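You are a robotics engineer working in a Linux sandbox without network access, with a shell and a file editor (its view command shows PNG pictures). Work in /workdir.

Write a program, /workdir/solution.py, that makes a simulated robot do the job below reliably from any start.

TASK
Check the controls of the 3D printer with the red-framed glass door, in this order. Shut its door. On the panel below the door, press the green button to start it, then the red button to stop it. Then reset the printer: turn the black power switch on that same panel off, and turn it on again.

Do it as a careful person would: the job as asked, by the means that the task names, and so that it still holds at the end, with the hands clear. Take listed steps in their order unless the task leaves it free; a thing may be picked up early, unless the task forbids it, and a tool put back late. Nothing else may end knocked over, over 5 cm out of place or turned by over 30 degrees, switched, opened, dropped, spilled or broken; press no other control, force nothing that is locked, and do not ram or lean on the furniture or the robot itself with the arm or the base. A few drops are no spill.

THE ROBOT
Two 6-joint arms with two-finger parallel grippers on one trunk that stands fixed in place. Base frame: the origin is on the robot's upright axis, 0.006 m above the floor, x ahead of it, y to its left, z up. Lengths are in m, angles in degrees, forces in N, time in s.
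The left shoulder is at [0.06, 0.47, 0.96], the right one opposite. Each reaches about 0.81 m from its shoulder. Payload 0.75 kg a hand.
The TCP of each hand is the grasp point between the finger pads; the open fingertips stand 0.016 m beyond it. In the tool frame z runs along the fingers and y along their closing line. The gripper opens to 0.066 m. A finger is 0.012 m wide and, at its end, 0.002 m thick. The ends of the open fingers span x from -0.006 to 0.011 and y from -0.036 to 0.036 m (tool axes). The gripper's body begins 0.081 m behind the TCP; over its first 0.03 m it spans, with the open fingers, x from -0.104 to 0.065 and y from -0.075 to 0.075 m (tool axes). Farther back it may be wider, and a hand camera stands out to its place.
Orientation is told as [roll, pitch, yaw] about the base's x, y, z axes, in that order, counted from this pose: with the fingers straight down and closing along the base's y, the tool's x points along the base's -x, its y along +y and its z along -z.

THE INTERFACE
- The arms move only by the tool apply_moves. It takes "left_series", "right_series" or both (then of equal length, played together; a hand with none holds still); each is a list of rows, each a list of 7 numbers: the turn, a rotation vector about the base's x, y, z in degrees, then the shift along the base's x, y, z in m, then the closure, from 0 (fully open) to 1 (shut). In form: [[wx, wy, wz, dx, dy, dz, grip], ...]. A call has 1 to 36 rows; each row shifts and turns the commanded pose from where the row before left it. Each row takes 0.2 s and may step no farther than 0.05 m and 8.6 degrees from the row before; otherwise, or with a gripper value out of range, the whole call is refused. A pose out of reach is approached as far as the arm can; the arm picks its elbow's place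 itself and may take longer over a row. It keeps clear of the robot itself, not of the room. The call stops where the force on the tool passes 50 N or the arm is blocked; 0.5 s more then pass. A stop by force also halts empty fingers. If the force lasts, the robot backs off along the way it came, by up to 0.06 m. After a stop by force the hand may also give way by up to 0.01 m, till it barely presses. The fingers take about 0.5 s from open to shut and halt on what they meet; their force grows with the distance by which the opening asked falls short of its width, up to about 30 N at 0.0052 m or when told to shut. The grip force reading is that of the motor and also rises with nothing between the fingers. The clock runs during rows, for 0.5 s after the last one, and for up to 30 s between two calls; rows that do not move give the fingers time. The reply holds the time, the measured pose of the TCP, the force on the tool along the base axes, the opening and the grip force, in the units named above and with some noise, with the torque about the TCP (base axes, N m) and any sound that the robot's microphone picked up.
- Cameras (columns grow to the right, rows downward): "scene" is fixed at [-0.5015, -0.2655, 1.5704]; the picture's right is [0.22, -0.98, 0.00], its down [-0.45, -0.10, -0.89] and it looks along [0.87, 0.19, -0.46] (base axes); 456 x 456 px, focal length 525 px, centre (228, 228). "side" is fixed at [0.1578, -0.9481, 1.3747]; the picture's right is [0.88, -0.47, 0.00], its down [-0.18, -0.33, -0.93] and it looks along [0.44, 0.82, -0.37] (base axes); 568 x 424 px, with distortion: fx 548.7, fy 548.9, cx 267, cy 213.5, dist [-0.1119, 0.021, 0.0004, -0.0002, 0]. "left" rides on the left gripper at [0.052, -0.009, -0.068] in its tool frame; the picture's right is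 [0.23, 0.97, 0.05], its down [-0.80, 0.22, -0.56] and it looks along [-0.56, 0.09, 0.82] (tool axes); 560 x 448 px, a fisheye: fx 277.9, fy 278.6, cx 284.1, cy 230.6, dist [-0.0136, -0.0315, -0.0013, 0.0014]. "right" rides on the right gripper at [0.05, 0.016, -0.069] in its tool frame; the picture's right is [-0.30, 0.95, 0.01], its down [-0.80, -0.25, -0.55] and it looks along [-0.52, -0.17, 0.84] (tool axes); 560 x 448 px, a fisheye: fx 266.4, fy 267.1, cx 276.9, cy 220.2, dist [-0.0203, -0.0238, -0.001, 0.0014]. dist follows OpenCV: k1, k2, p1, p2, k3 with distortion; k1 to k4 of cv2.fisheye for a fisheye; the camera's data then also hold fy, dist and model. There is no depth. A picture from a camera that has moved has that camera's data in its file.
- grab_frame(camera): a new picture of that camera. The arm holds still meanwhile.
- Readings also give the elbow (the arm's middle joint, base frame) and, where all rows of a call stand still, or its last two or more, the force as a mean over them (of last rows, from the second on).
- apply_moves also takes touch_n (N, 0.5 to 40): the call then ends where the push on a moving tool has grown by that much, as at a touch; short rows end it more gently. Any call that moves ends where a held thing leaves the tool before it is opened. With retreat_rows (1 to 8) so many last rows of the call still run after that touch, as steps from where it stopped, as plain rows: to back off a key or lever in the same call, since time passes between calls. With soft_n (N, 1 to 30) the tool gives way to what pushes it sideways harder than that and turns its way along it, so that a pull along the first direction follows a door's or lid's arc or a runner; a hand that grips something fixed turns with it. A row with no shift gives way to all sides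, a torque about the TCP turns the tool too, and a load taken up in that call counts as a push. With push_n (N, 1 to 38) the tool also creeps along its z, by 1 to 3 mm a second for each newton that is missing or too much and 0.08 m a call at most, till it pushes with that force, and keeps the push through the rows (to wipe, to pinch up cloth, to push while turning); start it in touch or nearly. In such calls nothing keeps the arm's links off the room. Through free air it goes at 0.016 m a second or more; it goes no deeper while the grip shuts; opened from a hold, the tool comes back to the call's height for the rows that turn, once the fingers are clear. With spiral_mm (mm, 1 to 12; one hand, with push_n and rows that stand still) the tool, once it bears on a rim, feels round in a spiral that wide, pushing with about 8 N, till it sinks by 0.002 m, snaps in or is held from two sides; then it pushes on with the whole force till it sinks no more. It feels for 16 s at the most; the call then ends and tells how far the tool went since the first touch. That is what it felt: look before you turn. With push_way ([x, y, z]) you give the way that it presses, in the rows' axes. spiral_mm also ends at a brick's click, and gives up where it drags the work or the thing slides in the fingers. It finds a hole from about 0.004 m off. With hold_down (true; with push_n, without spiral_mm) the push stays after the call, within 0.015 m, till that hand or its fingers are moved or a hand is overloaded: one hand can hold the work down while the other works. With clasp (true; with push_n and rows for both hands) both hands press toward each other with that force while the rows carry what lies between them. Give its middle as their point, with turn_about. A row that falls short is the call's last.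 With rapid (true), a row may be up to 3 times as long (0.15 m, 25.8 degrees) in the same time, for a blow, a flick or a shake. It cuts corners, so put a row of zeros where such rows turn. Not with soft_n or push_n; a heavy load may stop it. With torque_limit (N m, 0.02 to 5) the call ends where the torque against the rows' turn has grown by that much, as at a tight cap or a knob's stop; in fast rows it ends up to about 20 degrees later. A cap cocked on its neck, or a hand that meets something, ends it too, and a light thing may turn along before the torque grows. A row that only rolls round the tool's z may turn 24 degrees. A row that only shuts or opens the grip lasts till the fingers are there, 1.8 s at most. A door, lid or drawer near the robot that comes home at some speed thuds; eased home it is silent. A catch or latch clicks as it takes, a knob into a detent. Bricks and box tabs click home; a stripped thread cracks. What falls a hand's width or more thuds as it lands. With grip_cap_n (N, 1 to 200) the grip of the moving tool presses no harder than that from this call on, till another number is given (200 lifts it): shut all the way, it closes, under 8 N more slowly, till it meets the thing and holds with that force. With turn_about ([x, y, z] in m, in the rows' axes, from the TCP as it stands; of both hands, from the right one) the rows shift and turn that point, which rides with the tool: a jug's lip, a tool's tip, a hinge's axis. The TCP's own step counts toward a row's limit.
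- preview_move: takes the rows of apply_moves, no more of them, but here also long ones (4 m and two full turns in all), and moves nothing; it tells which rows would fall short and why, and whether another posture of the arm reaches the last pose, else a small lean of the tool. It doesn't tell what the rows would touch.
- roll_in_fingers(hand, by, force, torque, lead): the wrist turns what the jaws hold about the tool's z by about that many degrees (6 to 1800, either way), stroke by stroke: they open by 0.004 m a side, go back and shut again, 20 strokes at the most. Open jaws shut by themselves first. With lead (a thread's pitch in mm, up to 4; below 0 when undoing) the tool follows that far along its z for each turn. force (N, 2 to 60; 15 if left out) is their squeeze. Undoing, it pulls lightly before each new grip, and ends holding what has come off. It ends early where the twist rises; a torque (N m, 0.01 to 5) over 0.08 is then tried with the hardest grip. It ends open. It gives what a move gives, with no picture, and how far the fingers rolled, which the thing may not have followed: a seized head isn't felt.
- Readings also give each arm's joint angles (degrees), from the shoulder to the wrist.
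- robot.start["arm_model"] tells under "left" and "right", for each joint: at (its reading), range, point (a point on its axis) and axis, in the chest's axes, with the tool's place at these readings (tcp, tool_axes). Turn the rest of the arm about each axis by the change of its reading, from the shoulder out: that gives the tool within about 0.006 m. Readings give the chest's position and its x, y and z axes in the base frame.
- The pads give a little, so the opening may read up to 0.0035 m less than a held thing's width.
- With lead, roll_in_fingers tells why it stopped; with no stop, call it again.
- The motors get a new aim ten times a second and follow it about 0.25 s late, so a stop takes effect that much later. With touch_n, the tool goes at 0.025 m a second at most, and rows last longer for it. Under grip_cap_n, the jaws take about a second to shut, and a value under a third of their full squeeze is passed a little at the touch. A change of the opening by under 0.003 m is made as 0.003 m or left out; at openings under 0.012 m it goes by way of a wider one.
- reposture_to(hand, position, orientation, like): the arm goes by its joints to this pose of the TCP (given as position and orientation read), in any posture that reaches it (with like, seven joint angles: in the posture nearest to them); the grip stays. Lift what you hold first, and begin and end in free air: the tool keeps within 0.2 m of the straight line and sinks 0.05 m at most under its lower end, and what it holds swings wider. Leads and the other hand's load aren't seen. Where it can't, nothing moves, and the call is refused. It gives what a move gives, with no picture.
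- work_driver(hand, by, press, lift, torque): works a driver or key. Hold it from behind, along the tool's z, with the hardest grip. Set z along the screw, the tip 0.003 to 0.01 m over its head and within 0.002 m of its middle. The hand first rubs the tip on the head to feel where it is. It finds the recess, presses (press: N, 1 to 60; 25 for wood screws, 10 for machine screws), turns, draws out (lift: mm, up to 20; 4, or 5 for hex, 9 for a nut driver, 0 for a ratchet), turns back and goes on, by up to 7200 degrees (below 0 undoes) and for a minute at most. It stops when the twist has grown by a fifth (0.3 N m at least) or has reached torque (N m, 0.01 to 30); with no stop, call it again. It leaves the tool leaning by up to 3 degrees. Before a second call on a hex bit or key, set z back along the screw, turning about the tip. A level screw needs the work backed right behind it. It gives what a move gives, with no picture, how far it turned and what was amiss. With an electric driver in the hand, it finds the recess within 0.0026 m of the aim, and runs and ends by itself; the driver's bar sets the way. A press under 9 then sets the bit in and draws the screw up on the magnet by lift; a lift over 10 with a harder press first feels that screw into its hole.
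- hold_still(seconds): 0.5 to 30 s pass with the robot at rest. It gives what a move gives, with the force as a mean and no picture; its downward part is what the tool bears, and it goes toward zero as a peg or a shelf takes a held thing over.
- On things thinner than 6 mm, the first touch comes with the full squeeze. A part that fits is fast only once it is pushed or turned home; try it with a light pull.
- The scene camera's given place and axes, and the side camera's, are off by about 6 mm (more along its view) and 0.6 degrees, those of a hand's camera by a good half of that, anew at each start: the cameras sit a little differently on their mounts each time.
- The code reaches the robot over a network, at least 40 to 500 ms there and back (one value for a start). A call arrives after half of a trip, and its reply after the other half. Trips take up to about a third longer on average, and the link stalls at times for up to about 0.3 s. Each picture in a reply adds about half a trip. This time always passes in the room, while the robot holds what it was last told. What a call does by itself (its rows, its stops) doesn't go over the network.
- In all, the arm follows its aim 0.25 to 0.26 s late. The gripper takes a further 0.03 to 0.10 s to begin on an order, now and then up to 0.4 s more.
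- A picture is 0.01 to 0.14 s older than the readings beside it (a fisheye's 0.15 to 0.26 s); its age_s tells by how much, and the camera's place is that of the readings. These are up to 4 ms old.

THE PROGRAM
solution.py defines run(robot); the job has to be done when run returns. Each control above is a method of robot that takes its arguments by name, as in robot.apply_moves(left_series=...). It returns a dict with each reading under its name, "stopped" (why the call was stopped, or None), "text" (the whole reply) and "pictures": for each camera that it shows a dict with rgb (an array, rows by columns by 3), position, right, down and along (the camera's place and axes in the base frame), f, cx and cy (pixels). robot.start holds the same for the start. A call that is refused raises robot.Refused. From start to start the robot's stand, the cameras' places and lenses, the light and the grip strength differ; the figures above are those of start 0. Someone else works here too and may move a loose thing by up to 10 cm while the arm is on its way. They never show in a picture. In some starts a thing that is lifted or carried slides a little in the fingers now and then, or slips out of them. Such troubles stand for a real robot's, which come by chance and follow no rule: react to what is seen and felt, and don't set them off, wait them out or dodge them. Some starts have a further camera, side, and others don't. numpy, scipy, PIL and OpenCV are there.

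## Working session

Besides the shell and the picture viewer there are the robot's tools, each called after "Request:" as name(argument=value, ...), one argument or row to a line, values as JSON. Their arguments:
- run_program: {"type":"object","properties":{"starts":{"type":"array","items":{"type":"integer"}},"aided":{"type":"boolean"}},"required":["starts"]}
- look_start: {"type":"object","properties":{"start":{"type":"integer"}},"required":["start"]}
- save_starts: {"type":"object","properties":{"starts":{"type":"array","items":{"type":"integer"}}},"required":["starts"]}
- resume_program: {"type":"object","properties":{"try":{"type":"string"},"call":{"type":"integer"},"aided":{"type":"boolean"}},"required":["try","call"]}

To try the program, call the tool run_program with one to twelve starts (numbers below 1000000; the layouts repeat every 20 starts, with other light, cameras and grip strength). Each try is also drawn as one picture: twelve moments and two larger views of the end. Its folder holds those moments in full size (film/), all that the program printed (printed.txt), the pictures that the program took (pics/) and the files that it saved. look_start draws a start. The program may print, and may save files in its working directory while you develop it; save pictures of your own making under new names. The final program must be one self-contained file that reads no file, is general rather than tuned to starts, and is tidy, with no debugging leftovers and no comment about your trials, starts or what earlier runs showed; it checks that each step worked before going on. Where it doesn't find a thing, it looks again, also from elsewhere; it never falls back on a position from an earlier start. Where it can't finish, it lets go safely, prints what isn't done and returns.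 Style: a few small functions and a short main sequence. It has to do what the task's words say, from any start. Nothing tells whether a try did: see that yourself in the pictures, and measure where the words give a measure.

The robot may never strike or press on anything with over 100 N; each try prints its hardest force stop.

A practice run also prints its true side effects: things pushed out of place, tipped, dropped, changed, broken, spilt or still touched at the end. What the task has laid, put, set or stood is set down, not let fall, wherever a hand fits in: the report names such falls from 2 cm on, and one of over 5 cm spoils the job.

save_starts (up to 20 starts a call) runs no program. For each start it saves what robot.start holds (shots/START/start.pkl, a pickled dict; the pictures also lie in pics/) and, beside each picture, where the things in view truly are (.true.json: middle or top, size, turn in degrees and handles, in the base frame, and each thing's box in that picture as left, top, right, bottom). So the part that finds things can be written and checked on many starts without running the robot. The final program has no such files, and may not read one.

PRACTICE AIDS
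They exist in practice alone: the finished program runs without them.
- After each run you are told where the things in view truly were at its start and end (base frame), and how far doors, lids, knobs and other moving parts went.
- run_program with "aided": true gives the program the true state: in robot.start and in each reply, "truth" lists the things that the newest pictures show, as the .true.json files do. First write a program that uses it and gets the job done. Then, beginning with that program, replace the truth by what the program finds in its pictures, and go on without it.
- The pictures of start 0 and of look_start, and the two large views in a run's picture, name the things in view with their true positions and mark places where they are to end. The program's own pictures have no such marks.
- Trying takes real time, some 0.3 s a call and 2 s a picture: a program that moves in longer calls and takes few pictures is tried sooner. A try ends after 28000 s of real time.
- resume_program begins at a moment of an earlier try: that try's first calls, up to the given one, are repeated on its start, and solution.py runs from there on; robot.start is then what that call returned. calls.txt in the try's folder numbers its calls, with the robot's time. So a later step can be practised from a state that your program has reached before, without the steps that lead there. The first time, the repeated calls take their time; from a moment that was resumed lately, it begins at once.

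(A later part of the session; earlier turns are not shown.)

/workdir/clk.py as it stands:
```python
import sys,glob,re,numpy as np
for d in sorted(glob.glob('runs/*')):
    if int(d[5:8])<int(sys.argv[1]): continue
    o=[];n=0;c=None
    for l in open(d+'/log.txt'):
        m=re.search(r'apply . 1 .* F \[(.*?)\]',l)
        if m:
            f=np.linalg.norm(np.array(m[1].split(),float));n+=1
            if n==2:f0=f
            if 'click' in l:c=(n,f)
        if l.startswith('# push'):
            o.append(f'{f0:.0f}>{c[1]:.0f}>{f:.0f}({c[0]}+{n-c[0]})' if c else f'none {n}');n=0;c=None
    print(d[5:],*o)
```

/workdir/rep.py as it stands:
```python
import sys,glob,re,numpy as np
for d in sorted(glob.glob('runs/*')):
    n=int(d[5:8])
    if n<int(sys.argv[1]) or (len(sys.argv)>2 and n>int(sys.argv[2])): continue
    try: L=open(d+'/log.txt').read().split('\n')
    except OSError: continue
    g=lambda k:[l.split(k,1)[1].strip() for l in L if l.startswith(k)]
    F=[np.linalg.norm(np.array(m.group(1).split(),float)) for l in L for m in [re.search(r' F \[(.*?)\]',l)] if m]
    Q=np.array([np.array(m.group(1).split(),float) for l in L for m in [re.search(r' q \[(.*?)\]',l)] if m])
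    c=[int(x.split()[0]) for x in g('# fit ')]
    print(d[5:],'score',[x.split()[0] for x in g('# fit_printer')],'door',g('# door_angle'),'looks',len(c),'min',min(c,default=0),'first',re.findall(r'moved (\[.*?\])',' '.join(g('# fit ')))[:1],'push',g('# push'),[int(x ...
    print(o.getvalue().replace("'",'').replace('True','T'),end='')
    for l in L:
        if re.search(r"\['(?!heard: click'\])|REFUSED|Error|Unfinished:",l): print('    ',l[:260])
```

```bash
cd /workdir && python3 rep.py 18; python3 clk.py 18; grep -h "^# camera_error" runs/018*/log.txt | cut -c15- | tr '\n' ' '
```

```text
018_start42 score [215, 255] door [22.9, 5.4] looks 13 min 130 first [[-2.1 -1.6 5.1]] push [T [-1 1 -3], T [ 0 2 -4], T [ 0 4 -4]] [] sw [45, -42, -42, 45] Fmax 31 elb 116.0
018_start43 score [213, 243] door [21.7, 4.7] looks 13 min 113 first [[ 12.6 -16.7 0.3]] push [T [ 5 -1 -1], T [ 0 -1 -1], T [-1 1 0]] [] sw [45, -42, -42, 45] Fmax 45 elb 116.0
018_start45 score [204, 245] door [37.9, 5.1] looks 13 min 87 first [[ 4.3 -3.5 5.7]] push [T [ 3 -3 -2], T [-1 3 -2], T [-1 2 0]] [] sw [48, -42, -42, 45] Fmax 36 elb 124.0
018_start46 score [169, 200] door [20.0, 6.6] looks 14 min 128 first [[ 5.3 -21.7 11.7]] push [T [ 4 -3 1], T [ 0 2 -2], T [0 3 0]] [] sw [45, -42, -42, 45] Fmax 33 elb 136.0
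018_start47 score [192, 222] door [20.3, 6.3] looks 12 min 133 first [[ 3. 0.5 -7.3]] push [T [ 4 0 -1], T [-1 0 -1], T [ 0 -1 0]] [] sw [42, -42, -42, 42] Fmax 39 elb 112.0
018_start48 score [253, 279] door [23.0, 4.5] looks 15 min 94 first [[ 11. -13.9 -2.9]] push [T [ 3 -1 -6], T [-2 -1 -1], T [-1 -1 -3]] [] sw [48, -42, -45, 45] Fmax 35 elb 115.0
018_start49 score [194, 225] door [6.1] looks 14 min 98 first [[-11.5 27.9 10.4]] push [T [-1 2 1], T [0 1 2], T [0 0 1]] [] sw [45, -42, -42, 45] Fmax 25 elb 163.0
018_start50 score [195, 236] door [41.5, 7.9] looks 11 min 94 first [[-12.3 11. 7.6]] push [T [-1 -2 -2], T [-1 1 -3], T [ 0 0 -1]] [] sw [45, -42, -45, 45] Fmax 34 elb 128.0
018_start54 score [197, 267] door [6.5] looks 12 min 91 first [[ -0.1 -14. 10. ]] push [T [ 1 -1 -1], T [-1 1 0], T [-1 -1 0]] [] sw [45, -45, -45, 45] Fmax 28 elb 158.0
018_start58 score [211, 241] door [20.9, 5.4] looks 13 min 91 first [[ 5.3 -13.6 7.3]] push [T [ 3 -1 -2], T [ 0 1 -2], T [0 0 1]] [] sw [45, -45, -45, 45] Fmax 40 elb 118.0
     15 repos l 0 t 71 p [ 428.4 -110.2 1170.7] q [ 60 34 42 -12 40 14] F [-13 22 -12] M [-24 -24 -3] w 0.0 ['stopped (left hand): the force on the tool passed its limit at 50 N (the readings are from after the stop); the commanded pose is now the measured one']
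018_start42 18>17>23(14+3) 27>25>31(11+2) 22>23>28(10+5)
018_start43 19>31>37(18+4) 27>40>42(9+2) 25>36>45(12+3)
018_start45 19>28>35(14+5) 22>26>32(9+3) 20>20>36(11+3)
018_start46 13>25>26(15+5) 19>24>33(11+2) 16>18>24(8+4)
018_start47 16>17>25(16+4) 26>28>39(9+3) 17>23>29(10+3)
018_start48 22>26>31(15+4) 29>28>34(10+2) 26>31>35(9+1)
018_start49 19>19>25(13+5) 12>17>24(13+4) 12>12>17(10+4)
018_start50 15>15>17(11+4) 20>22>30(11+2) 17>20>21(10+2)
018_start54 14>22>27(16+3) 12>19>23(8+3) 13>15>23(7+3)
018_start58 18>25>31(15+4) 25>32>40(11+3) 20>25>31(11+3)
 [ 2.9 0.6 -4.3] 300  [ 2. -3.3 -1.5] 278  [-4.8 -0.5 9.1] 324  [2.7 0.6 1.1] 284  [ 1.6 -2.8 0.5] 274  [-0.7 4.3 0.1] 319  [ 3.7 3.3 -0.5] 316  [-0.7 4.3 0.2] 467  [-5.3 -2.3 5.7] 309  [-0.7 -0.2 3. ] 303  [-3.3 -1.9 0.2] 326  [ 0.9 -0.4 -4.1] 294 
```

```bash
cd /workdir && cat mk.sh && sh mk.sh && wc solution.py && cat p1_vision.py
```

```text
cat p1_vision.py p2_arm.py p3_panel.py p4_main.py "$@" > solution.py
  795  4700 38920 solution.py
"""Shut the 3D printer's door, start and stop the printer, and switch it off and on again."""
from contextlib import suppress
from dataclasses import dataclass
from itertools import product

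import cv2
import numpy as np
from scipy.ndimage import gaussian_filter1d
from scipy.optimize import least_squares
from scipy.spatial.distance import cdist
from scipy.spatial.transform import Rotation

# The printer's axes start at the foot of the door's hinge: x into the printer, y to the left, z up.
# The door's axes are the same when it is shut. Lengths are in m, angles in degrees.
DOOR_WIDTH, DOOR_HEIGHT, DOOR_THICK, DOOR_BAR = 0.436, 0.364, 0.014, 0.032
GREEN_BUTTON = np.array([-0.011, -0.2228, -0.0455])
RED_BUTTON = np.array([-0.011, -0.2904, -0.0455])
SWITCH = np.array([0.0, -0.358, -0.0455])
LEAST_OPEN = 30.0
RED, GREEN, LIGHT = range(3)
X, Y, Z = np.eye(3)
RANDOM = np.random.default_rng(0)


def turn(axis, degrees):
    """Rotation matrix (or a stack of them) about an axis."""
    return Rotation.from_rotvec(np.multiply.outer(degrees, axis), degrees=True).as_matrix()


@dataclass
class Printer:
    hinge: np.ndarray
    yaw: float
    door: float


def marks(points, colour, weight):
    """Rows of (x, y, z, colour, weight): a positive weight expects that colour there, a negative one doesn't."""
    return np.c_[points, np.full(len(points), colour), np.full(len(points), weight)]


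def edge(points, inward, colour, weight=1.0):
    return np.r_[marks(points + inward, colour, weight), marks(points - inward, colour, -weight)]


def door_marks():
    """The four red bars of the door's frame."""
    half = DOOR_BAR / 2
    corners = np.array([[DOOR_THICK / 2, -y, z] for y, z in [(half, half), (DOOR_WIDTH - half, half),
                        (DOOR_WIDTH - half, DOOR_HEIGHT - half), (half, DOOR_HEIGHT - half)]])
    parts = []
    for a, b, across in zip(corners, np.roll(corners, -1, 0), (Z, Y, Z, Y)):
        line = np.linspace(a, b, 9)[1:-1]
        for side in (half * across, -half * across, DOOR_THICK / 2 * X, -DOOR_THICK / 2 * X):
            parts.append(edge(line + 1.2 * side, -0.6 * side, RED))
    return np.concatenate(parts)


def front_marks():
    """What shows of the printer's base from afar: red around the panel, and the two buttons."""
    parts = [marks(np.linspace([0.008, -0.02, -0.0126], [0.008, -0.42, -0.0126], 16), RED, 2),
             marks(np.linspace([0.0, -0.05, -0.06], [0.0, -0.25, -0.06], 8), RED, -2),
             marks(np.linspace([0.045, -0.04, 0.005], [0.045, -0.4, 0.005], 16), RED, -1)]
    for y in (-0.02, -0.412):
        line = np.linspace([0.002, y, -0.025], [0.002, y, -0.08], 3)
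        parts += [marks(line, RED, 2), marks(line + 0.03 * Y, RED, -1), marks(line - 0.03 * Y, RED, -1)]
    for button, colour in ((GREEN_BUTTON, GREEN), (RED_BUTTON, RED)):
        around = button * [0, 1, 1] + 0.028 * np.array([Y, -Y, Z, -Z])
        parts += [marks([button + 0.003 * X], colour, 16), marks(around, colour, -4)]
    return np.concatenate(parts)


DOOR_MARKS, FRONT_MARKS = door_marks(), front_marks()
DOOR_LINES = DOOR_MARKS[:, :3].reshape(4, 8, -1, 3).mean(1).reshape(-1, 3)
FRONT_LINES = FRONT_MARKS[(FRONT_MARKS[:, 3] == RED) & (FRONT_MARKS[:, 4] > 0), :3]


def project(picture, points):
    """Pixel columns and rows of points given in the base frame."""
    axes = np.array([picture["right"], picture["down"], picture["along"]])
    x, y, z = np.moveaxis((points - picture["position"]) @ axes.T, -1, 0)
    off_axis = np.hypot(x, y) + 1e-9
    angle = np.arctan2(off_axis, z)
    if picture.get("model") == "fisheye":
        radius, terms = np.minimum(angle, 1.6), picture["dist"]
    else:
        radius, terms = np.tan(np.minimum(angle, 0.9)), picture.get("dist", [0, 0])[:2]
    scale = radius * np.polyval([*terms[::-1], 1], radius ** 2) / off_axis
    return np.array([picture["cx"] - 0.5 + picture["f"] * scale * x,
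                     picture["cy"] - 0.5 + picture.get("fy", picture["f"]) * scale * y])


def sample(image, pixels):
    return cv2.remap(image, *np.float32(pixels), cv2.INTER_LINEAR)


class View:
    """A picture as maps of how red, how green and how light it is."""

    def __init__(self, picture):
        self.picture, self.on_hand = picture, picture.get("model") == "fisheye"
        r, g, b = np.moveaxis(picture["rgb"].astype(np.float32), -1, 0)
        total = r + g + b + 30
        red = ((r - g - np.abs(g - b) / 2) / total - 0.04) / 0.09
        green = ((g - (r + np.maximum(r, b)) / 2) / total - 0.03) / 0.15
        light = (total - 30) / np.percentile(total, 90)
        self.maps = np.clip(np.dstack([red, green, light]), 0, 1).astype(np.float32)

    def matcher(self, blur):
        """A function that tells how well marks agree with the picture, blurred by so many degrees."""
        maps = cv2.GaussianBlur(self.maps, (0, 0), self.picture["f"] * np.radians(blur))

        def match(model, points):
            seen = sample(maps, project(self.picture, points))
            return seen[:, np.arange(len(model)), model[:, 3].astype(int)] @ model[:, 4]
        return match

    def red_matcher(self, slack):
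        """A function that tells how much red lies within some degrees of points, less the points that miss it."""
        smooth = cv2.GaussianBlur(self.maps, (0, 0), 1)
        reach = np.float32(self.picture["f"] * np.radians(slack))
        red = np.uint8(smooth[..., RED] > 0.45)
        outline = RANDOM.permutation(np.argwhere(red > cv2.erode(red, None))[:, ::-1]) / reach
        spots = np.float32([[-99, -99], *outline[np.unique(np.round(outline * 1.5), axis=0, return_index=True)[1]]])
        in_sight = np.float32(smooth[..., LIGHT] > 0.2)

        def match(points):
            pixels = project(self.picture, points)
            gaps = cdist(pixels.reshape(2, -1).T / reach, spots, "sqeuclidean").reshape(len(points), -1, len(spots))
            missed = sample(in_sight, pixels) * (1 - np.exp(-gaps.min(2)))
            return np.exp(-gaps.min(1)).sum(1) - missed.sum(1)
        return match


def evolve(score, guesses, keep=60, rounds=30):
    """The best of the guesses, improved by differential evolution."""
    values = np.concatenate([score(part) for part in np.array_split(guesses, 1 + len(guesses) // 500)])
    for _ in range(rounds):
        best = np.argsort(-values)[:keep]
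        guesses, values = guesses[best], values[best]
        a, b = guesses[RANDOM.integers(keep, size=(2, keep))]
        leaders = guesses[RANDOM.integers(keep // 4, size=keep)]
        trials = guesses + RANDOM.random((keep, 1)) * (leaders - guesses + a - b)
        tried = score(trials)
        better = tried > values
        guesses[better], values[better] = trials[better], tried[better]
    return guesses[np.argmax(values)]


def place(points, guesses, heading):
    """Points of the printer (heading 3) or of its door (heading 4) in the base frame, for each guess."""
    return points @ turn(Z, -guesses[:, heading]) + guesses[:, None, :3]


def rough_guesses(views):
    """A few guesses at (hinge x, y, z, the printer's yaw, the door's yaw) that account for the red in view."""
    matchers = [view.red_matcher(6 if view.on_hand else 2.2) for view in views]

    def score(guesses):
        points = np.hstack([place(DOOR_LINES, guesses, 4), place(FRONT_LINES, guesses, 3)])
        return sum(match(points) for match in matchers)

    for yaw in range(-75, 35, 22):
        guesses = RANDOM.uniform([0.35, -0.65, 0.82, yaw, LEAST_OPEN], [0.95, 0.55, 1.0, yaw + 22, 120], (8000, 5))
        guesses[:, 4] = guesses[:, 3] - guesses[:, 4]
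        yield evolve(score, guesses, rounds=20)


def refine_guess(views, guess):
    """(How well it fits, the printer) for the best fit near a guess, allowing for each camera's pointing error."""
    doubt = np.repeat([3.0 if view.on_hand else 0.5 for view in views], 3)
    spread, guess = np.r_[0.02, 0.02, 0.02, 5, 3, doubt], np.r_[guess, 0 * doubt]
    model = np.r_[DOOR_MARKS, FRONT_MARKS]

    def score(guesses):
        points = np.hstack([place(DOOR_MARKS[:, :3], guesses, 4), place(FRONT_MARKS[:, :3], guesses, 3)])
        total = -0.5 * np.sum((guesses[:, 5:] / doubt) ** 2, 1) - 100 * (guesses[:, 3] - guesses[:, 4] < LEAST_OPEN)
        for view, match, error in zip(views, matchers, np.hsplit(guesses[:, 5:], len(views))):
            eye = view.picture["position"]
            total += match(model, (points - eye) @ turn(error, 1) + eye)
        return total

    for blur, shake in ((1.0, 1), (0.4, 0.2)):
        matchers = [view.matcher(blur * (1 + view.on_hand)) for view in views]
        guess = evolve(score, RANDOM.normal(guess, shake * spread, (1500, len(spread))), keep=80, rounds=80)
    return score(guess[None])[0], Printer(guess[:3], guess[3], guess[3] - guess[4])


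def fit_printer(views):
    return max((refine_guess(views, guess) for guess in rough_guesses(views)), key=lambda fit: fit[0])


def door_angle(views, printer):
    """How far the door stands open, once the hinge's place is known."""
    matchers = [view.matcher(0.6) for view in views]

    def score(guesses):
        points = place(DOOR_MARKS[:, :3], guesses, 3)
        moved = np.sum(((guesses[:, :3] - printer.hinge) / 0.01) ** 2, 1)
        return sum(match(DOOR_MARKS, points) for match in matchers) - moved

    guesses = np.c_[RANDOM.normal(printer.hinge, 0.008, (4000, 3)), printer.yaw - RANDOM.uniform(-3, 125, 4000)]
    return printer.yaw - evolve(score, guesses)[3]


def grab(robot, camera):
    return View(robot.grab_frame(camera=camera)["pictures"][camera])
```

```bash
cd /workdir && cat p2_arm.py
```

```text
# The arm

FINGERS_DOWN = np.diag([-1.0, 1.0, -1.0])
FINGERTIP, FULL_OPENING = 0.016, 0.066
# The outline of a finger's end as the hand's camera sees it, in the tool's axes, from the fingertip.
FINGER_OUTLINE = np.array([[0.0141, 0.0095, -0.02], [0.0098, 0.0004, 0], [0, 0, 0], [-0.0104, 0.0028, -0.03]])
JOINTS = [0, 1, 3, 4, 5, 6]
# Balls (x, y, z, radius) around the shut hand in the tool's axes; all but the fingers' have room to spare.
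HAND_BALLS = np.array([[0, 0, 0.008, 0.004], [0, 0, -0.02, 0.016], [0, 0, -0.055, 0.034], [0.05, 0, -0.08, 0.04],
                       [0, 0.05, -0.11, 0.055], [0, -0.05, -0.11, 0.055], [-0.085, 0, -0.115, 0.055],
                       [0, 0, -0.155, 0.06]])
BALL_RADII = np.r_[HAND_BALLS[:, 3], 0.06, 0.06, 0.06, 0.06, 0.09, 0.06, 0.06]
ROBOT_BOXES = [([-0.25, -0.61, 0.78], [0.18, 0.61, 0.835]), ([-0.26, -0.05, 0.8], [-0.15, 0.05, 1.5]),
               ([-0.3, -0.15, 1.42], [-0.08, 0.15, 1.7]),
               ([-0.14, 0.41, 0.8], [0.12, 0.53, 0.98]), ([-0.14, -0.53, 0.8], [0.12, -0.41, 0.98])]
ROBOT = [(np.zeros(3), np.eye(3), *np.array(box)) for box in ROBOT_BOXES]
# The bench, all that stands on it, and the wall at its right end, in the printer's axes.
ROOM_BOXES = [([-0.065, -1, -1], [0.7, 2, -0.09]), ([0.0, -1, -0.09], [0.7, 2, 0.7]), ([-2, -2, -1], [1, -0.97, 1])]
# The door's leaf and its handle, in the door's axes.
DOOR_BOXES = [([0, -DOOR_WIDTH, 0], [DOOR_THICK, 0, DOOR_HEIGHT]), ([-0.045, -0.412, 0.065], [0, -0.39, 0.205])]


class Unfinished(Exception):
    """A step could not be done."""


def twist(to, start):
    """The rotation vector, in degrees, from one set of axes to another."""
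    return Rotation.from_matrix(to @ np.swapaxes(start, -1, -2)).as_rotvec(degrees=True)


def pointing(yaw, dip, roll=0.0):
    """Tool axes with the fingers headed along yaw and dipped below level; with no roll the camera is below."""
    return turn(Z, yaw) @ turn(Y, dip - 90) @ FINGERS_DOWN @ turn(Z, roll)


def obstacles(printer, door_angles=None, margin=0.0):
    """Boxes to keep clear of, as (origin, axes, low corner, high corner)."""
    groups = [(printer.hinge, printer.yaw, ROOM_BOXES)]
    groups += [(printer.hinge, printer.yaw - angle, DOOR_BOXES) for angle in door_angles or [printer.door]]
    return [(origin, turn(Z, yaw), np.array(low) - margin, np.array(high) + margin)
            for origin, yaw, boxes in groups for low, high in boxes] + ROBOT


class Arm:
    """One arm: its kinematics, its planning and its moves. Poses are (fingertip position, tool axes)."""

    def __init__(self, robot, side):
        self.robot, self.side, self.reply, self.grip, self.clicks = robot, side, robot.start, 0.0, 0
        model = {name: np.array(value) for name, value in robot.start["arm_model"][side].items()}
        chest = robot.start["chest position"]
        self.zero, self.limits = model["at"][JOINTS], model["range"][JOINTS].T
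        self.pivots, self.axes = model["point"][JOINTS] + chest, model["axis"][JOINTS]
        self.tcp, self.tool_axes = model["tcp"] + chest, model["tool_axes"].T
        self.command, self.start_pose, self.parked = self.zero, self.pose(), True
        # Where friction leaves each joint, counted from its command, after it has turned down and up.
        self.lag = np.array([[0.2, 2.0, 0.6, 0.3, 0.5, 0.3], [-0.15, 0.2, -0.2, -0.2, -0.2, -0.2]])

    def read(self, name):
        return np.array(self.reply[f"{self.side}_{name}"])

    def pose(self):
        axes = Rotation.from_euler("xyz", self.read("orientation"), degrees=True).as_matrix() @ FINGERS_DOWN
        return self.read("position") + FINGERTIP * axes[:, 2], axes

    def posture(self):
        return self.exactly(*self.pose(), self.read("joint angles")[JOINTS])

    def forward(self, joints):
        """Fingertip, tool axes and the centres of the balls around hand and arm, for one posture or many."""
        turned, shift, places = np.eye(3), np.zeros(3), []
        for pivot, axis, angle in zip(self.pivots, self.axes, (joints - self.zero).T):
            places.append(turned @ pivot + shift)
            turned = turned @ turn(axis, angle)
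            shift = places[-1] - turned @ pivot
        tcp, axes = turned @ self.tcp + shift, turned @ self.tool_axes
        shoulder, elbow, wrist = places[1], places[2], places[4]
        balls = [*(tcp + axes @ ball[:3] for ball in HAND_BALLS), *np.linspace(wrist, elbow, 5),
                 *np.linspace(elbow, shoulder, 5)[1:3]]
        return tcp + FINGERTIP * axes[..., 2], axes, np.stack(balls, -2)

    @staticmethod
    def clearance(balls, boxes):
        """How far each ball is from the nearest box and, for the hand's, from the upper arm."""
        gaps = np.linalg.norm(balls[..., None, :] - balls[..., None, -2:, :], axis=-1).min(-1) - 0.04
        gaps[..., len(HAND_BALLS):] = 1
        for origin, axes, low, high in boxes:
            local = (balls - origin) @ axes
            beyond = np.maximum(low - local, local - high)
            gaps = np.minimum(gaps, np.linalg.norm(np.maximum(beyond, 0), axis=-1) + np.minimum(beyond.max(-1), 0))
        return gaps - BALL_RADII

    def exactly(self, tip, axes, near):
        """The posture, near a given one, that has this pose."""
        def misfit(joints):
            at, turned, _ = self.forward(joints)
            return np.r_[1000 * (at - tip), twist(turned, axes), 0.02 * (joints - near)]
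        return least_squares(misfit, near, method="lm").x

    def reach(self, tip, axes, boxes, near, insist, leeway=0.001, strict=True, spare=6):
        """A posture clear of the boxes with the fingertip there and its axes much like these, or None.

        It keeps spare degrees off the joints' limits and off a straight elbow; the wrist bends as it does in near."""
        low, high = self.limits.copy()
        low[2] = 34
        low[4], high[4] = (14, 114) if near[4] > 0 else (low[4], -14)
        low, high = low + spare, high - spare

        def misfit(joints):
            at, turned, balls = self.forward(joints)
            return np.r_[(at - tip) / leeway, 1000 * np.minimum(self.clearance(balls, boxes), 0),
                         insist * twist(turned, axes), 0.02 * (joints - near)]
        fit = least_squares(misfit, np.clip(near, low, high), bounds=(low, high), max_nfev=60)
        return fit.x if not strict or np.abs(fit.fun[:-9]).max() < 4 else None

    def route(self, start, goal, boxes):
        """Postures that lead from start to goal, by two waypoints, clear of the boxes."""
        def paths(detours):
            corners = np.linspace(start, goal, 4) + np.pad(detours.reshape(-1, 2, 6), ((0, 0), (1, 1), (0, 0)))
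            return corners, np.hstack([np.linspace(corners[:, i], corners[:, i + 1], 16, axis=1) for i in range(3)])

        def gaps(path):
            return self.clearance(self.forward(path.reshape(-1, 6))[2], boxes).reshape(*path.shape[:2], -1)

        def score(detours):
            path = paths(detours)[1]
            steps = np.linalg.norm(np.diff(path, axis=1), axis=2)
            crowding = np.sum(np.maximum(1 - gaps(path[:, 1:]) / 0.08, 0) ** 3, 2)
            return -np.sum(steps ** 2 + 200 * (1 + steps) * crowding, 1)

        for spread in (15, 30, 45):
            detours = RANDOM.normal(0, spread, (300, 12)) * np.linspace(0, 1, 300)[:, None]
            corners, path = paths(evolve(score, detours, keep=40, rounds=60))
            room = gaps(path)[0].min(1)
            within = np.all((corners > self.limits[0] + 3) & (corners < self.limits[1] - 3))
            if within and room.min() > min(room[0], room[-1], 0.02) - 0.005:
                return corners[0]
        raise Unfinished(f"no clear way for the {self.side} arm")

    def travel(self, goal, boxes):
        """Go to a posture through free air, in hops so short that the arm keeps to the planned way.

        A stretched arm's friction can trip the force stop, so its hops are shorter and a stopped hop is split up."""
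        if goal is None:
            raise Unfinished(f"the {self.side} arm can't reach")
        corners, self.parked = self.route(self.posture(), goal, boxes), False
        for start, end in zip(corners, corners[1:]):
            longest = 25 if min(start[2], end[2]) > 55 else 8
            for joints in np.linspace(start, end, 2 + int(np.abs(end - start).max() / longest))[1:]:
                if not (self.hop(joints) or all(map(self.hop, np.linspace(self.posture(), joints, 9)[1:]))):
                    raise Unfinished(f"the {self.side} arm was stopped on its way")

    def hop(self, joints):
        """Go straight to a posture by the joints. Tells whether the arm got there."""
        tip, axes, _ = self.forward(joints)
        self.reply = self.robot.reposture_to(
            hand=self.side, position=(tip - FINGERTIP * axes[:, 2]).tolist(), like=np.insert(joints, 2, 0).tolist(),
            orientation=Rotation.from_matrix(axes @ FINGERS_DOWN).as_euler("xyz", degrees=True).tolist())
        self.command = joints
        return not self.reply["stopped"]

    def play(self, commands):
        """Command these postures, one a row. Tells whether the arm got through; if not, it stays where it stopped."""
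        tips, axes, _ = self.forward(np.vstack([self.command, commands]))
        shifts = np.diff(tips - FINGERTIP * axes[:, :, 2], axis=0)
        rows = np.c_[twist(axes[1:], axes[:-1]), shifts, np.full(len(shifts), self.grip)].tolist()
        for first in range(0, len(rows), 36):
            self.reply = self.robot.apply_moves(**{f"{self.side}_series": rows[first:first + 36]})
            self.clicks += any(line.startswith("heard") and "click" in line for line in self.reply["text"].splitlines())
            if self.reply["stopped"]:
                self.hop(self.posture() - self.lag.mean(0))
                return False
        self.command = commands[-1]
        return True

    def set_grip(self, closure):
        self.grip = closure
        self.play([self.command] * 2)

    def glide(self, tip, axes, step):
        """Move straight to a pose close by, leading each joint's command by what its friction holds back."""
        (start, turned), postures = self.pose(), [self.posture()]
        swing = twist(axes, turned)
        count = 1 + int(max(np.linalg.norm(tip - start) / step, np.linalg.norm(swing) / 6))
        for part in np.arange(1, count + 1) / count:
            postures.append(self.exactly(start + part * (tip - start), turn(swing, part) @ turned, postures[-1]))
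        change = postures[-1] - postures[0]
        lag = np.where(np.abs(change) < 0.08, postures[0] - self.command, np.choose(change > 0, self.lag))
        if self.play(np.array(postures) - lag):
            now = self.posture()
            learnt = np.array([change <= -0.08, change >= 0.08]) & (np.abs(now - postures[-1]) < 1.5)
            self.lag += 0.7 * learnt * (now - self.command - self.lag)
```

```bash
cd /workdir && cat p3_panel.py
```

```text
# The panel

def panel_outlines():
    """Points on the outlines of the panel's parts: place, outward way, height, colour, and which way that grows."""
    def line(y0, z0, y1, z1, outward, *rest):
        points = np.linspace([-0.002, y0, z0], [-0.002, y1, z1], int(np.hypot(y1 - y0, 2 * (z1 - z0)) / 0.005))
        return np.c_[points, np.tile([*outward, *rest], (len(points), 1))]

    def circle(centre, radius, *rest):
        outward = turn(X, np.arange(0, 360, 10)) @ Z
        return np.c_[centre + radius * outward, outward, np.tile(rest, (len(outward), 1))]

    plate, display = (0, LIGHT, -1), (0.0013, LIGHT, 1)
    rows = np.concatenate([
        circle(GREEN_BUTTON + 0.006 * X, 0.0102, 0.006, GREEN, -1),
        circle(RED_BUTTON + 0.006 * X, 0.0109, 0.006, RED, -1),
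        circle(SWITCH - 0.002 * X, 0.0124, 0.005, LIGHT, 1),
        line(-0.3935, -0.02, -0.3935, -0.082, -Y, *plate), line(-0.0385, -0.02, -0.0385, -0.082, Y, *plate),
        line(-0.045, -0.0886, -0.388, -0.0886, -Z, *plate), line(-0.045, -0.012, -0.388, -0.012, Z, *plate),
        line(-0.05, -0.0633, -0.18, -0.0633, -Z, *display), line(-0.05, -0.0282, -0.18, -0.0282, Z, *display),
        line(-0.1834, -0.031, -0.1834, -0.061, -Y, *display)])
    return rows[:, :3], rows[:, 3:6], rows[:, 6], rows[:, 7].astype(int), rows[:, 3:6] * rows[:, 8:]


EDGE_FEET, EDGE_OUTWARD, EDGE_HEIGHTS, EDGE_COLOURS, EDGE_ACROSS = panel_outlines()


def silhouettes(eye):
    """The outlines as seen from there: a raised part's foot on its near side, its top on the far side."""
    return EDGE_FEET - np.outer(EDGE_HEIGHTS * (np.sum((eye - EDGE_FEET) * EDGE_OUTWARD, 1) < 0), X)


def find_edges(view, points, across, reach):
    """The sharpest edge within reach pixels of each point: its pixel, its normal, and whether it is a clear one."""
    pixels = project(view.picture, points)
    normals = project(view.picture, points + 0.001 * across) - pixels
    normals /= np.linalg.norm(normals, axis=0) + 1e-6
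    steps, index = np.arange(-reach, reach + 0.1, 0.25), np.arange(len(points))
    profiles = sample(view.maps, pixels[..., None] + normals[..., None] * steps)
    slopes = gaussian_filter1d(profiles[index, :, EDGE_COLOURS], 3, order=1, mode="nearest")
    best = slopes.argmax(1)
    return pixels + normals * steps[best], normals, (slopes.max(1) > 0.015) & (np.abs(steps[best]) < reach - 1)


def fit_fingers(arm, images):
    """(How well it fits, shift in the tool's axes) of the hand's camera, by the open fingers' outlines in images."""
    picture, (tip, axes) = arm.robot.start["pictures"][arm.side], arm.start_pose
    lines = np.linspace(FINGER_OUTLINE[:-1], FINGER_OUTLINE[1:], 13)[1:-1] + FULL_OPENING / 2 * Y
    lines = np.hstack([lines, lines[::-1] * [1, -1, 1]])
    outward = np.cross(lines[:-1] - (picture["position"] - tip) @ axes, np.diff(lines, axis=0)).reshape(-1, 3)
    outward *= 0.0005 / np.linalg.norm(outward, axis=1, keepdims=True)
    lights = [cv2.GaussianBlur(np.log(image.max(2) + np.float32(20)), (0, 0), 1) for image in images]

    def score(shifts):
        points = lines[:-1].reshape(-1, 3) - shifts[:, None]
        outer, inner = (project(picture, tip + (points + way) @ axes.T) for way in (outward, -outward))
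        contrast = sum(np.arcsinh(10 * (sample(light, outer) - sample(light, inner))) for light in lights)
        return contrast.sum(1) - np.sum((shifts / 0.006) ** 2, 1)

    shift = evolve(score, RANDOM.normal(0, 0.006, (20000, 3)))
    return score(shift[None])[0], shift


class Panel:
    """The printer's front as a hand's camera sees it, so that the errors of that hand's readings cancel."""

    def __init__(self, arm, printer):
        self.arm, self.printer, self.upright = arm, printer, turn(Z, printer.yaw)
        self.origin, self.axes = printer.hinge, self.upright
        self.finger_images = [arm.robot.start["pictures"][arm.side]["rgb"]]
        self.camera_shift, self.view, self.faced = np.zeros(3), None, False

    def calibrate(self):
        """Find where the hand's camera truly sits. Tells whether the fingers were made out."""
        self.arm.set_grip(0)
        self.finger_images.append(grab(self.arm.robot, self.arm.side).picture["rgb"])
        self.arm.set_grip(1)
        score, self.camera_shift = fit_fingers(self.arm, self.finger_images)
        return score > 200

    def at(self, points):
        return self.origin + points @ self.axes.T

    def tip(self):
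        return (self.arm.pose()[0] - self.origin) @ self.axes

    def fit(self, view, doubt):
        """(How many edge points fit, origin, axes) of the best placing within about doubt of the present one."""
        centre, sway, match = np.array([0, self.tip()[1], SWITCH[2]]), 140 * doubt, view.matcher(1.5)
        points = silhouettes((view.picture["position"] - self.origin) @ self.axes)
        model = edge(points, 0.004 * EDGE_ACROSS, EDGE_COLOURS, 0.5 + np.abs(EDGE_ACROSS[:, 1]))

        def placed(change, points):
            turned = (points - centre) @ self.axes.T @ turn(change[..., 3:], -sway)
            return self.at(centre) + doubt * change[..., None, :3] + turned

        def score(changes):
            return match(model, placed(changes, model[:, :3])) - 0.5 * np.sum(changes ** 2, 1)

        def misfit(change, reach, pixels, normals, clear):
            off = np.sum(normals * (project(view.picture, placed(change, points)) - pixels), 0)
            return np.r_[np.where(clear, np.sign(off) * np.sqrt(np.log1p((3 * off / reach) ** 2)), 2), 2 * change]

        def snap(change):
            for reach in (9, 6, 4, 3):
                edges = reach, *find_edges(view, placed(change, points), EDGE_ACROSS @ self.axes.T, reach)
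                change = least_squares(misfit, change, args=edges).x
            count = np.sum(np.abs(misfit(change, *edges)[:-6]) < 1)
            return count, placed(change, np.zeros(3))[0], turn(change[3:], sway) @ self.axes

        starts = np.zeros(6), evolve(score, RANDOM.normal(size=(2000, 6)), rounds=50)
        return max(map(snap, starts), key=lambda fit: fit[0])

    def look(self, doubt=0.005):
        """Take a picture and place the panel anew by it. Tells whether the panel was made out."""
        tip, tool_axes = self.arm.pose()
        self.view = grab(self.arm.robot, self.arm.side)
        self.view.picture["position"] = self.view.picture["position"] + tool_axes @ self.camera_shift
        count, origin, axes = self.fit(self.view, doubt)
        moved, tilt = np.linalg.norm([(tip - origin) @ axes - self.tip(), twist(axes, self.upright)], axis=1)
        seen = count > 50 + 4000 * doubt and moved < 4 * doubt and tilt < 15
        if seen:
            self.origin, self.axes = origin, axes
        return seen

    def go(self, point, attitude, step=0.01):
        """Bring the fingertips to a point, with the tool's attitude, both in the printer's axes."""
        self.arm.glide(self.at(point), self.axes @ attitude, step)
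```

```bash
cd /workdir && cat p4_main.py
```

```text
# The job

HIGH_POSTURE, LOW_POSTURE = np.array([0, -30, 95, 0, 90, 0.0]), np.array([20, 35, 110, 30, -55, -15.0])
AJAR, NEARLY_SHUT = 5.0, 12.0
DOOR_RAIL = np.array([0.0, -0.385, 0.019])
ON, OFF = 45.0, -45.0
STRADDLE = 0.58
BUTTON_TRAVEL = 0.004
PUSH_STEPS = 0.001, 0.002, 0.003


def park(arm, printer):
    """Draw the arm back to its own side, out of the door's sweep."""
    sweep = obstacles(printer, list(np.linspace(0, printer.door, 8)), margin=0.04)
    tip, axes, _ = arm.forward(HIGH_POSTURE)
    arm.travel(arm.reach(tip, axes, sweep, HIGH_POSTURE, insist=0.1, leeway=0.02, strict=False), obstacles(printer))
    arm.parked = True


def find_printer(robot, arms):
    """Place the printer and its door by all cameras, and then once more with a hand's view from elsewhere."""
    views = [View(picture) for picture in robot.start["pictures"].values()]
    _, printer = fit_printer(views)
    for arm in arms:
        park(arm, printer)
        views.append(grab(robot, arm.side))
        score, printer = fit_printer(views)
        if score > 80:
            return printer
    raise Unfinished("the printer wasn't found")


def plan_swing(arm, printer, radius):
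    """Door angles and postures by which the fingertips swing the door as far towards shut as this arm can."""
    angles, postures = [], []
    for angle in np.linspace(printer.door + 9, AJAR, int(printer.door / 3) + 3):
        facing = printer.yaw - angle
        tip = printer.hinge + turn(Z, facing) @ [-0.004, -radius, 0.26]
        ahead, left, _ = (tip - arm.pivots[0]) @ turn(Z, facing)
        axes = pointing(facing + np.clip(0.75 * np.degrees(np.arctan2(left, ahead)), -65, 65), 35)
        near = postures[-1] if postures else arm.reach(tip, axes, [], HIGH_POSTURE, 0.1, leeway=0.02, strict=False)
        posture = arm.reach(tip, axes, obstacles(printer, [min(angle, printer.door)]), near, insist=0.05)
        if posture is None or postures and np.abs(posture - near).max() > 30:
            break
        angles.append(angle)
        postures.append(posture)
    return angles, postures


def choose_swing(arms, printer, radius):
    """The first of the arms that can swing the door a good way, with its plan."""
    for arm in arms:
        angles, postures = plan_swing(arm, printer, radius)
        if angles and angles[-1] <= max(printer.door - 15, AJAR):
            return arm, angles[-1], postures
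    raise Unfinished("the door is out of reach")


def swing_door(arms, printer):
    """Swing the door with the fingertips till the fixed cameras show it only ajar."""
    robot, radius = arms[0].robot, DOOR_WIDTH - 0.04
    fixed = [camera for camera in robot.start["pictures"] if camera not in ("left", "right")]
    for _ in range(6):
        arm, goal, postures = choose_swing(arms, printer, radius)
        arm.travel(postures[0], obstacles(printer))
        path = np.vstack([np.linspace(start, end, 3 + int(np.abs(end - start).max() / 4))[1:]
                          for start, end in zip(postures, postures[1:])])
        arm.play(path)
        arm.play(path[np.linalg.norm(path - arm.command, axis=1).argmin()::-1][:8])
        printer.door = max(door_angle([grab(robot, camera) for camera in fixed], printer), goal + 2)
        park(arm, printer)
        if printer.door < NEARLY_SHUT:
            return
        if printer.door > goal + 10:
            radius -= 0.025
    raise Unfinished("the door didn't swing to")


def low_posture(arm):
    return LOW_POSTURE * (1 if arm.side == "right" else np.array([-1, 1, 1, -1, 1, -1]))


def attitude_at(panel, point, dip, spare):
    """The tool's attitude, in the printer's axes, that is as square to the panel as it can be there, or None."""
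    arm, square = panel.arm, panel.axes @ pointing(0, dip)
    posture = arm.reach(panel.at(point + 0.01 * X), square, ROBOT, low_posture(arm), insist=0.2, spare=spare)
    if posture is None or np.linalg.norm(twist(arm.forward(posture)[1], square)) > 25:
        return None
    return panel.axes.T @ arm.forward(posture)[1]


def face_panel(panel, point):
    """Bring the hand down before a point, check its camera against its fingers, and find the panel."""
    arm, boxes = panel.arm, obstacles(panel.printer)
    axes = pointing(panel.printer.yaw + low_posture(arm)[0] / 2, 15)
    before = np.array([-max(0.06 + np.radians(panel.printer.door) * DOOR_WIDTH, 0.11), point[1], -0.03])
    for aside in ([0, 0.015, 0], [-0.02, 0.05, 0.02], [-0.04, -0.02, 0.03]):
        arm.travel(arm.reach(panel.at(before + aside), axes, boxes, low_posture(arm), insist=0.2), boxes)
        panel.faced = panel.calibrate() and panel.look(doubt=0.02)
        if panel.faced:
            return
    raise Unfinished("the panel wasn't found")


def withdraw(panels):
    """Let go, back straight away from the panel and park the arms."""
    for panel in panels:
        arm = panel.arm
        if panel.faced:
            if arm.grip == 1 and arm.read("grip_width") > 0.005:
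                arm.set_grip(STRADDLE)
            panel.go(np.r_[-0.11, panel.tip()[1:]], panel.axes.T @ arm.pose()[1])
            arm.set_grip(1)
            panel.faced = False
        if not arm.parked:
            park(arm, panel.printer)


def line_up(panels, point, dip=18):
    """Face the panel with a hand that reaches the point, best the one already there: (its panel, its attitude)."""
    for spare, panel in product((6, 2), sorted(panels, key=lambda panel: not panel.faced)):
        if not panel.faced and attitude_at(panel, point, dip, spare) is not None:
            face_panel(panel, point)
        if panel.faced:
            attitude = attitude_at(panel, point, dip, spare)
            if attitude is not None:
                return panel, attitude
            withdraw([panel])
    raise Unfinished("the panel is out of reach")


def sight(panel, point, attitude):
    """Go to a point and find the panel from there or, failing that, from farther off."""
    for aside, doubt in (([0, 0, 0], 0.007), ([-0.03, 0, 0.015], 0.015), ([-0.05, 0.03, 0.02], 0.02)):
        panel.go(point + aside, attitude)
        if panel.look(doubt):
            return
    raise Unfinished("the panel was lost from sight")


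def aim(panel, point, attitude, tolerance):
    """Run up to a point till the fingertips are there. The run-up leaves no slack in the joints for going on."""
    for attempt in range(6):
        panel.go(point - 0.03 * X, attitude)
        panel.go(point, attitude)
        panel.look()
        if np.linalg.norm((panel.tip() - point) * [0.5, 1, 1]) < tolerance + 0.0006 * attempt:
            return
    raise Unfinished("the fingertips couldn't be lined up")


def push(panel, home, after_click, step):
    """Push something to its home in small steps, and on by the travel left after its click. Tells if it clicked."""
    arm, way = panel.arm, panel.axes[:, 0]
    clicks, friction, (tip, axes, _) = arm.clicks, arm.read("force"), arm.forward(arm.command)
    enough = None
    for travel in np.arange(step, 0.045, step):
        moved = arm.play([arm.exactly(tip + travel * way, axes, arm.command)])
        (beyond, *aside), force = panel.tip() - home, arm.read("force")
        progress = np.array([beyond, travel, np.linalg.norm(force)])
        if enough is None and arm.clicks > clicks:
            enough = progress + [after_click, 2.5 * after_click, 5]
        if enough is None:
            done = beyond > -0.003 and (friction - force) @ way > 24 or np.hypot(*aside) > 0.012
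        else:
            done = any(progress > enough)
        if done or not moved:
            break
    return enough is not None


def shut_door(panels):
    """Swing the door to and press it home by its lower rail: its catch has to click, or it has to be felt home."""
    printer = panels[0].printer
    if printer.door >= NEARLY_SHUT:
        swing_door([panel.arm for panel in reversed(panels)], printer)
    panel, attitude = line_up(panels, DOOR_RAIL)
    clear = DOOR_RAIL + panel.tip()[0] * X
    for step in PUSH_STEPS:
        panel.go(clear, attitude)
        panel.go(DOOR_RAIL - 0.015 * X, attitude, step=0.005)
        latched = push(panel, DOOR_RAIL, after_click=0.004, step=step) or panel.tip()[0] > -0.003
        panel.go(DOOR_RAIL - 0.06 * X, attitude)
        if latched:
            printer.door = 0.0
            return
    raise Unfinished("the door didn't latch")


def press_button(panels, button):
    """Press a button all the way in; it has to click."""
    panel, attitude = line_up(panels, button)
    spot = button + 0.0015 * Z
    for step in PUSH_STEPS:
        sight(panel, spot - 0.037 * X, attitude)
        aim(panel, spot - 0.007 * X, attitude, 0.003)
        clicked = push(panel, spot + BUTTON_TRAVEL * X, after_click=0.0017, step=step)
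        panel.go(spot - 0.04 * X, attitude)
        if clicked:
            return
    raise Unfinished("the button didn't click")


def switch_angle(panel):
    """Where the white mark on the switch points in the last picture, in degrees clockwise from straight up."""
    angles = np.arange(-75, 76, 3)
    mark = np.linspace([-0.027, 0, 0.003], [-0.027, 0, 0.0105], 6)
    points = SWITCH + np.vstack([mark, mark + 0.003 * Y, mark - 0.003 * Y]) @ turn(X, -angles)
    light = sample(panel.view.maps, project(panel.view.picture, panel.at(points)))[..., LIGHT].reshape(-1, 3, 6).mean(2)
    return angles[np.argmax(light[:, 0] - light[:, 1:].max(1))]


def turn_switch(panels, goal):
    """Take the switch by its bar, turn it to the goal, let go, and see that it stays there."""
    panel, square = line_up(panels, SWITCH - 0.02 * X, dip=5)
    arm = panel.arm
    for _ in range(4):
        arm.set_grip(STRADDLE)
        sight(panel, SWITCH + [-0.05, 0, 0.012], turn(Y, 7) @ square)
        angle = switch_angle(panel)
        if abs(angle - goal) < 10:
            return
        aim(panel, SWITCH - 0.036 * X, square @ turn(Z, angle), 0.002)
        panel.go(SWITCH - 0.012 * X, square @ turn(Z, angle), step=0.005)
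        arm.set_grip(1)
        if arm.read("grip_width") > 0.005:
            rolls = np.linspace(0, goal - angle + 3 * np.sign(goal), 20)
            arm.play(arm.command + np.outer(rolls, [0, 0, 0, 0, 0, 1]))
        arm.set_grip(STRADDLE)
        panel.go(SWITCH - 0.05 * X, panel.axes.T @ arm.pose()[1])
    raise Unfinished("the switch didn't turn")


def persist(step, panels, *target):
    """Do a step; if it fails, draw back and begin it afresh."""
    try:
        step(panels, *target)
    except (Unfinished, panels[0].arm.robot.Refused):
        withdraw(panels)
        step(panels, *target)


def run(robot):
    arms, panels = [Arm(robot, "right"), Arm(robot, "left")], []
    to_do = {"shut the door": [shut_door],
             "press the green button": [press_button, GREEN_BUTTON],
             "press the red button": [press_button, RED_BUTTON],
             "turn the switch off": [turn_switch, OFF],
             "turn the switch on": [turn_switch, ON],
             "draw the hand back": [withdraw]}
    try:
        for arm in arms:
            arm.set_grip(1)
        printer = find_printer(robot, arms)
        panels = [Panel(arm, printer) for arm in arms]
        for name, (step, *target) in list(to_do.items()):
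            persist(step, panels, *target)
            del to_do[name]
    except (Unfinished, robot.Refused) as trouble:
        print(f"Not done: {', '.join(to_do)}. Reason: {trouble}.")
        with suppress(Unfinished, robot.Refused):
            withdraw(panels)
```

```bash
cd /workdir && ls; ls -d */*58* 2>/dev/null | head; cat spy.py; cat ns0.py
```

```text
a.txt
clk.py
dev.py
exp1.py
exp2.py
exp3.py
find.log
kin.py
log.txt
m.py
mk.sh
ns0.py
ns1.py
p1_vision.py
p2_arm.py
p3_old.py
p3_panel.py
p4_main.py
pics
rep.py
runs
shots
solution.py
spy.py
start0
steps.py
summ.py
t_ba.py
t_ce.py
t_ce2.py
t_find.py
t_panel.py
t_plan.py
t_reach.py
t_reach2.py
t_rect.py
t_route.py
t_seq.py
t_show.py
t_tip.py
t_tip2.py
t_tip3.py
runs/018_start58
shots/58


import time, traceback
LOG = open('log.txt', 'w', buffering=1)
np.set_printoptions(suppress=True, precision=1, linewidth=250)
def say(*a): print(' '.join(' '.join(map(str, a)).split()), file=LOG)
I = lambda a: np.round(a).astype(int)
class Spy:
    def __init__(s, r): s.r, s.start, s.Refused, s.n = r, r.start, r.Refused, 0
    def __getattr__(s, name):
        def call(**k):
            s.n += 1
            try: r = getattr(s.r, name)(**k)
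            except s.Refused as e: say(s.n, name, 'REFUSED', e); raise
            if name == 'grab_frame':
                say(s.n, 'pic', k['camera'], [(t['name'][13:17], t.get('now')) for t in r.get('truth', []) if 'now' in t and 'test' in t['name']] or '')
                return r
            side = k.get('hand') or ('left' if 'left_series' in k else 'right')
            extra = [l for l in r['text'].split('\n') if not l.startswith(('left_', 'right_', 'chest', 'time_s', 'right joints', 'left joints', 'stops so far'))]
            g = lambda n: np.array(r.get(f'{side}_{n}', 0))
            say(s.n, name[:5], side[0], len(k.get(side + '_series', [])), {a: b for a, b in k.items() if a.endswith(('_n', 'limit'))} or '', 't', round(r.get('time_s')), 'p', g('position') * 1000, 'q', I(g('joint angles')[JOINTS]), 'F', I(g('force')), 'M', I(g('moment') * 100), 'w', round(g('grip_width') * 1000, 1), extra or '')
            return r
        return call
def watch(owner, name, fmt):
    f = getattr(owner, name) if isinstance(owner, type) else owner[name]
    def g(*a, **k):
        r = f(*a, **k); say('  #', name, *fmt(r, *a)); return r
    setattr(owner, name, g) if isinstance(owner, type) else owner.__setitem__(name, g)
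G = globals()
watch(G, 'fit_printer', lambda r, *a: (round(r[0]), I(r[1].hinge * 1000), round(r[1].yaw, 1), round(r[1].door, 1)))
watch(G, 'door_angle', lambda r, *a: (round(r, 1),))
watch(G, 'plan_swing', lambda r, arm, *a: (arm.side, I(r[0][-1:])))
watch(G, 'push', lambda r, p, *a: (r, I((p.tip() - a[0]) * 1000)))
watch(G, 'switch_angle', lambda r, *a: (r,))
watch(G, 'attitude_at', lambda r, *a: (None if r is None else I(twist(r, pointing(0, 0))),))
_ff = fit_fingers
def fit_fingers(*a):
    r = _ff(*a); say('# camera_error', r[1] * 1000, round(r[0])); return r
for n in ('swing_door', 'face_panel', 'shut_door', 'press_button', 'turn_switch'): watch(G, n, lambda r, *a: ('DONE',))
watch(Panel, 'fit', lambda r, p, *a: (r[0], 'tip', (p.arm.pose()[0] - r[1]) @ r[2] * 1000, 'moved', ((p.arm.pose()[0] - r[1]) @ r[2] - p.tip()) * 1000, 'rot', twist(r[2], p.upright)))
watch(Panel, 'go', lambda r, p, pt, *a: (I(pt * 1000), 'err', (p.tip() - pt) * 1000))
_glide = Arm.glide
def glide(s, tip, axes, *k):
    a = s.posture(); b = s.exactly(tip, axes, a); r = _glide(s, tip, axes, *k); n = s.posture()
    say('  # glide want', I(100 * (b - a)), 'miss', I(100 * (n - b)), 'off', I(100 * (n - s.command))); return r
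Arm.glide = glide
_run = run
_persist = persist
def persist(step, *a):
    def st(*a):
        try: step(*a)
        except Exception as e: say('RETRY Unfinished:', repr(e)); raise
    _persist(st, *a)
def run(robot):
    if NOSIDE: robot.start['pictures'].pop('side', None)
    try: _run(Spy(robot))
    except Exception as e: say('Traceback', traceback.format_exc()[-300:]); print('FAILED', repr(e))
NOSIDE = False
```

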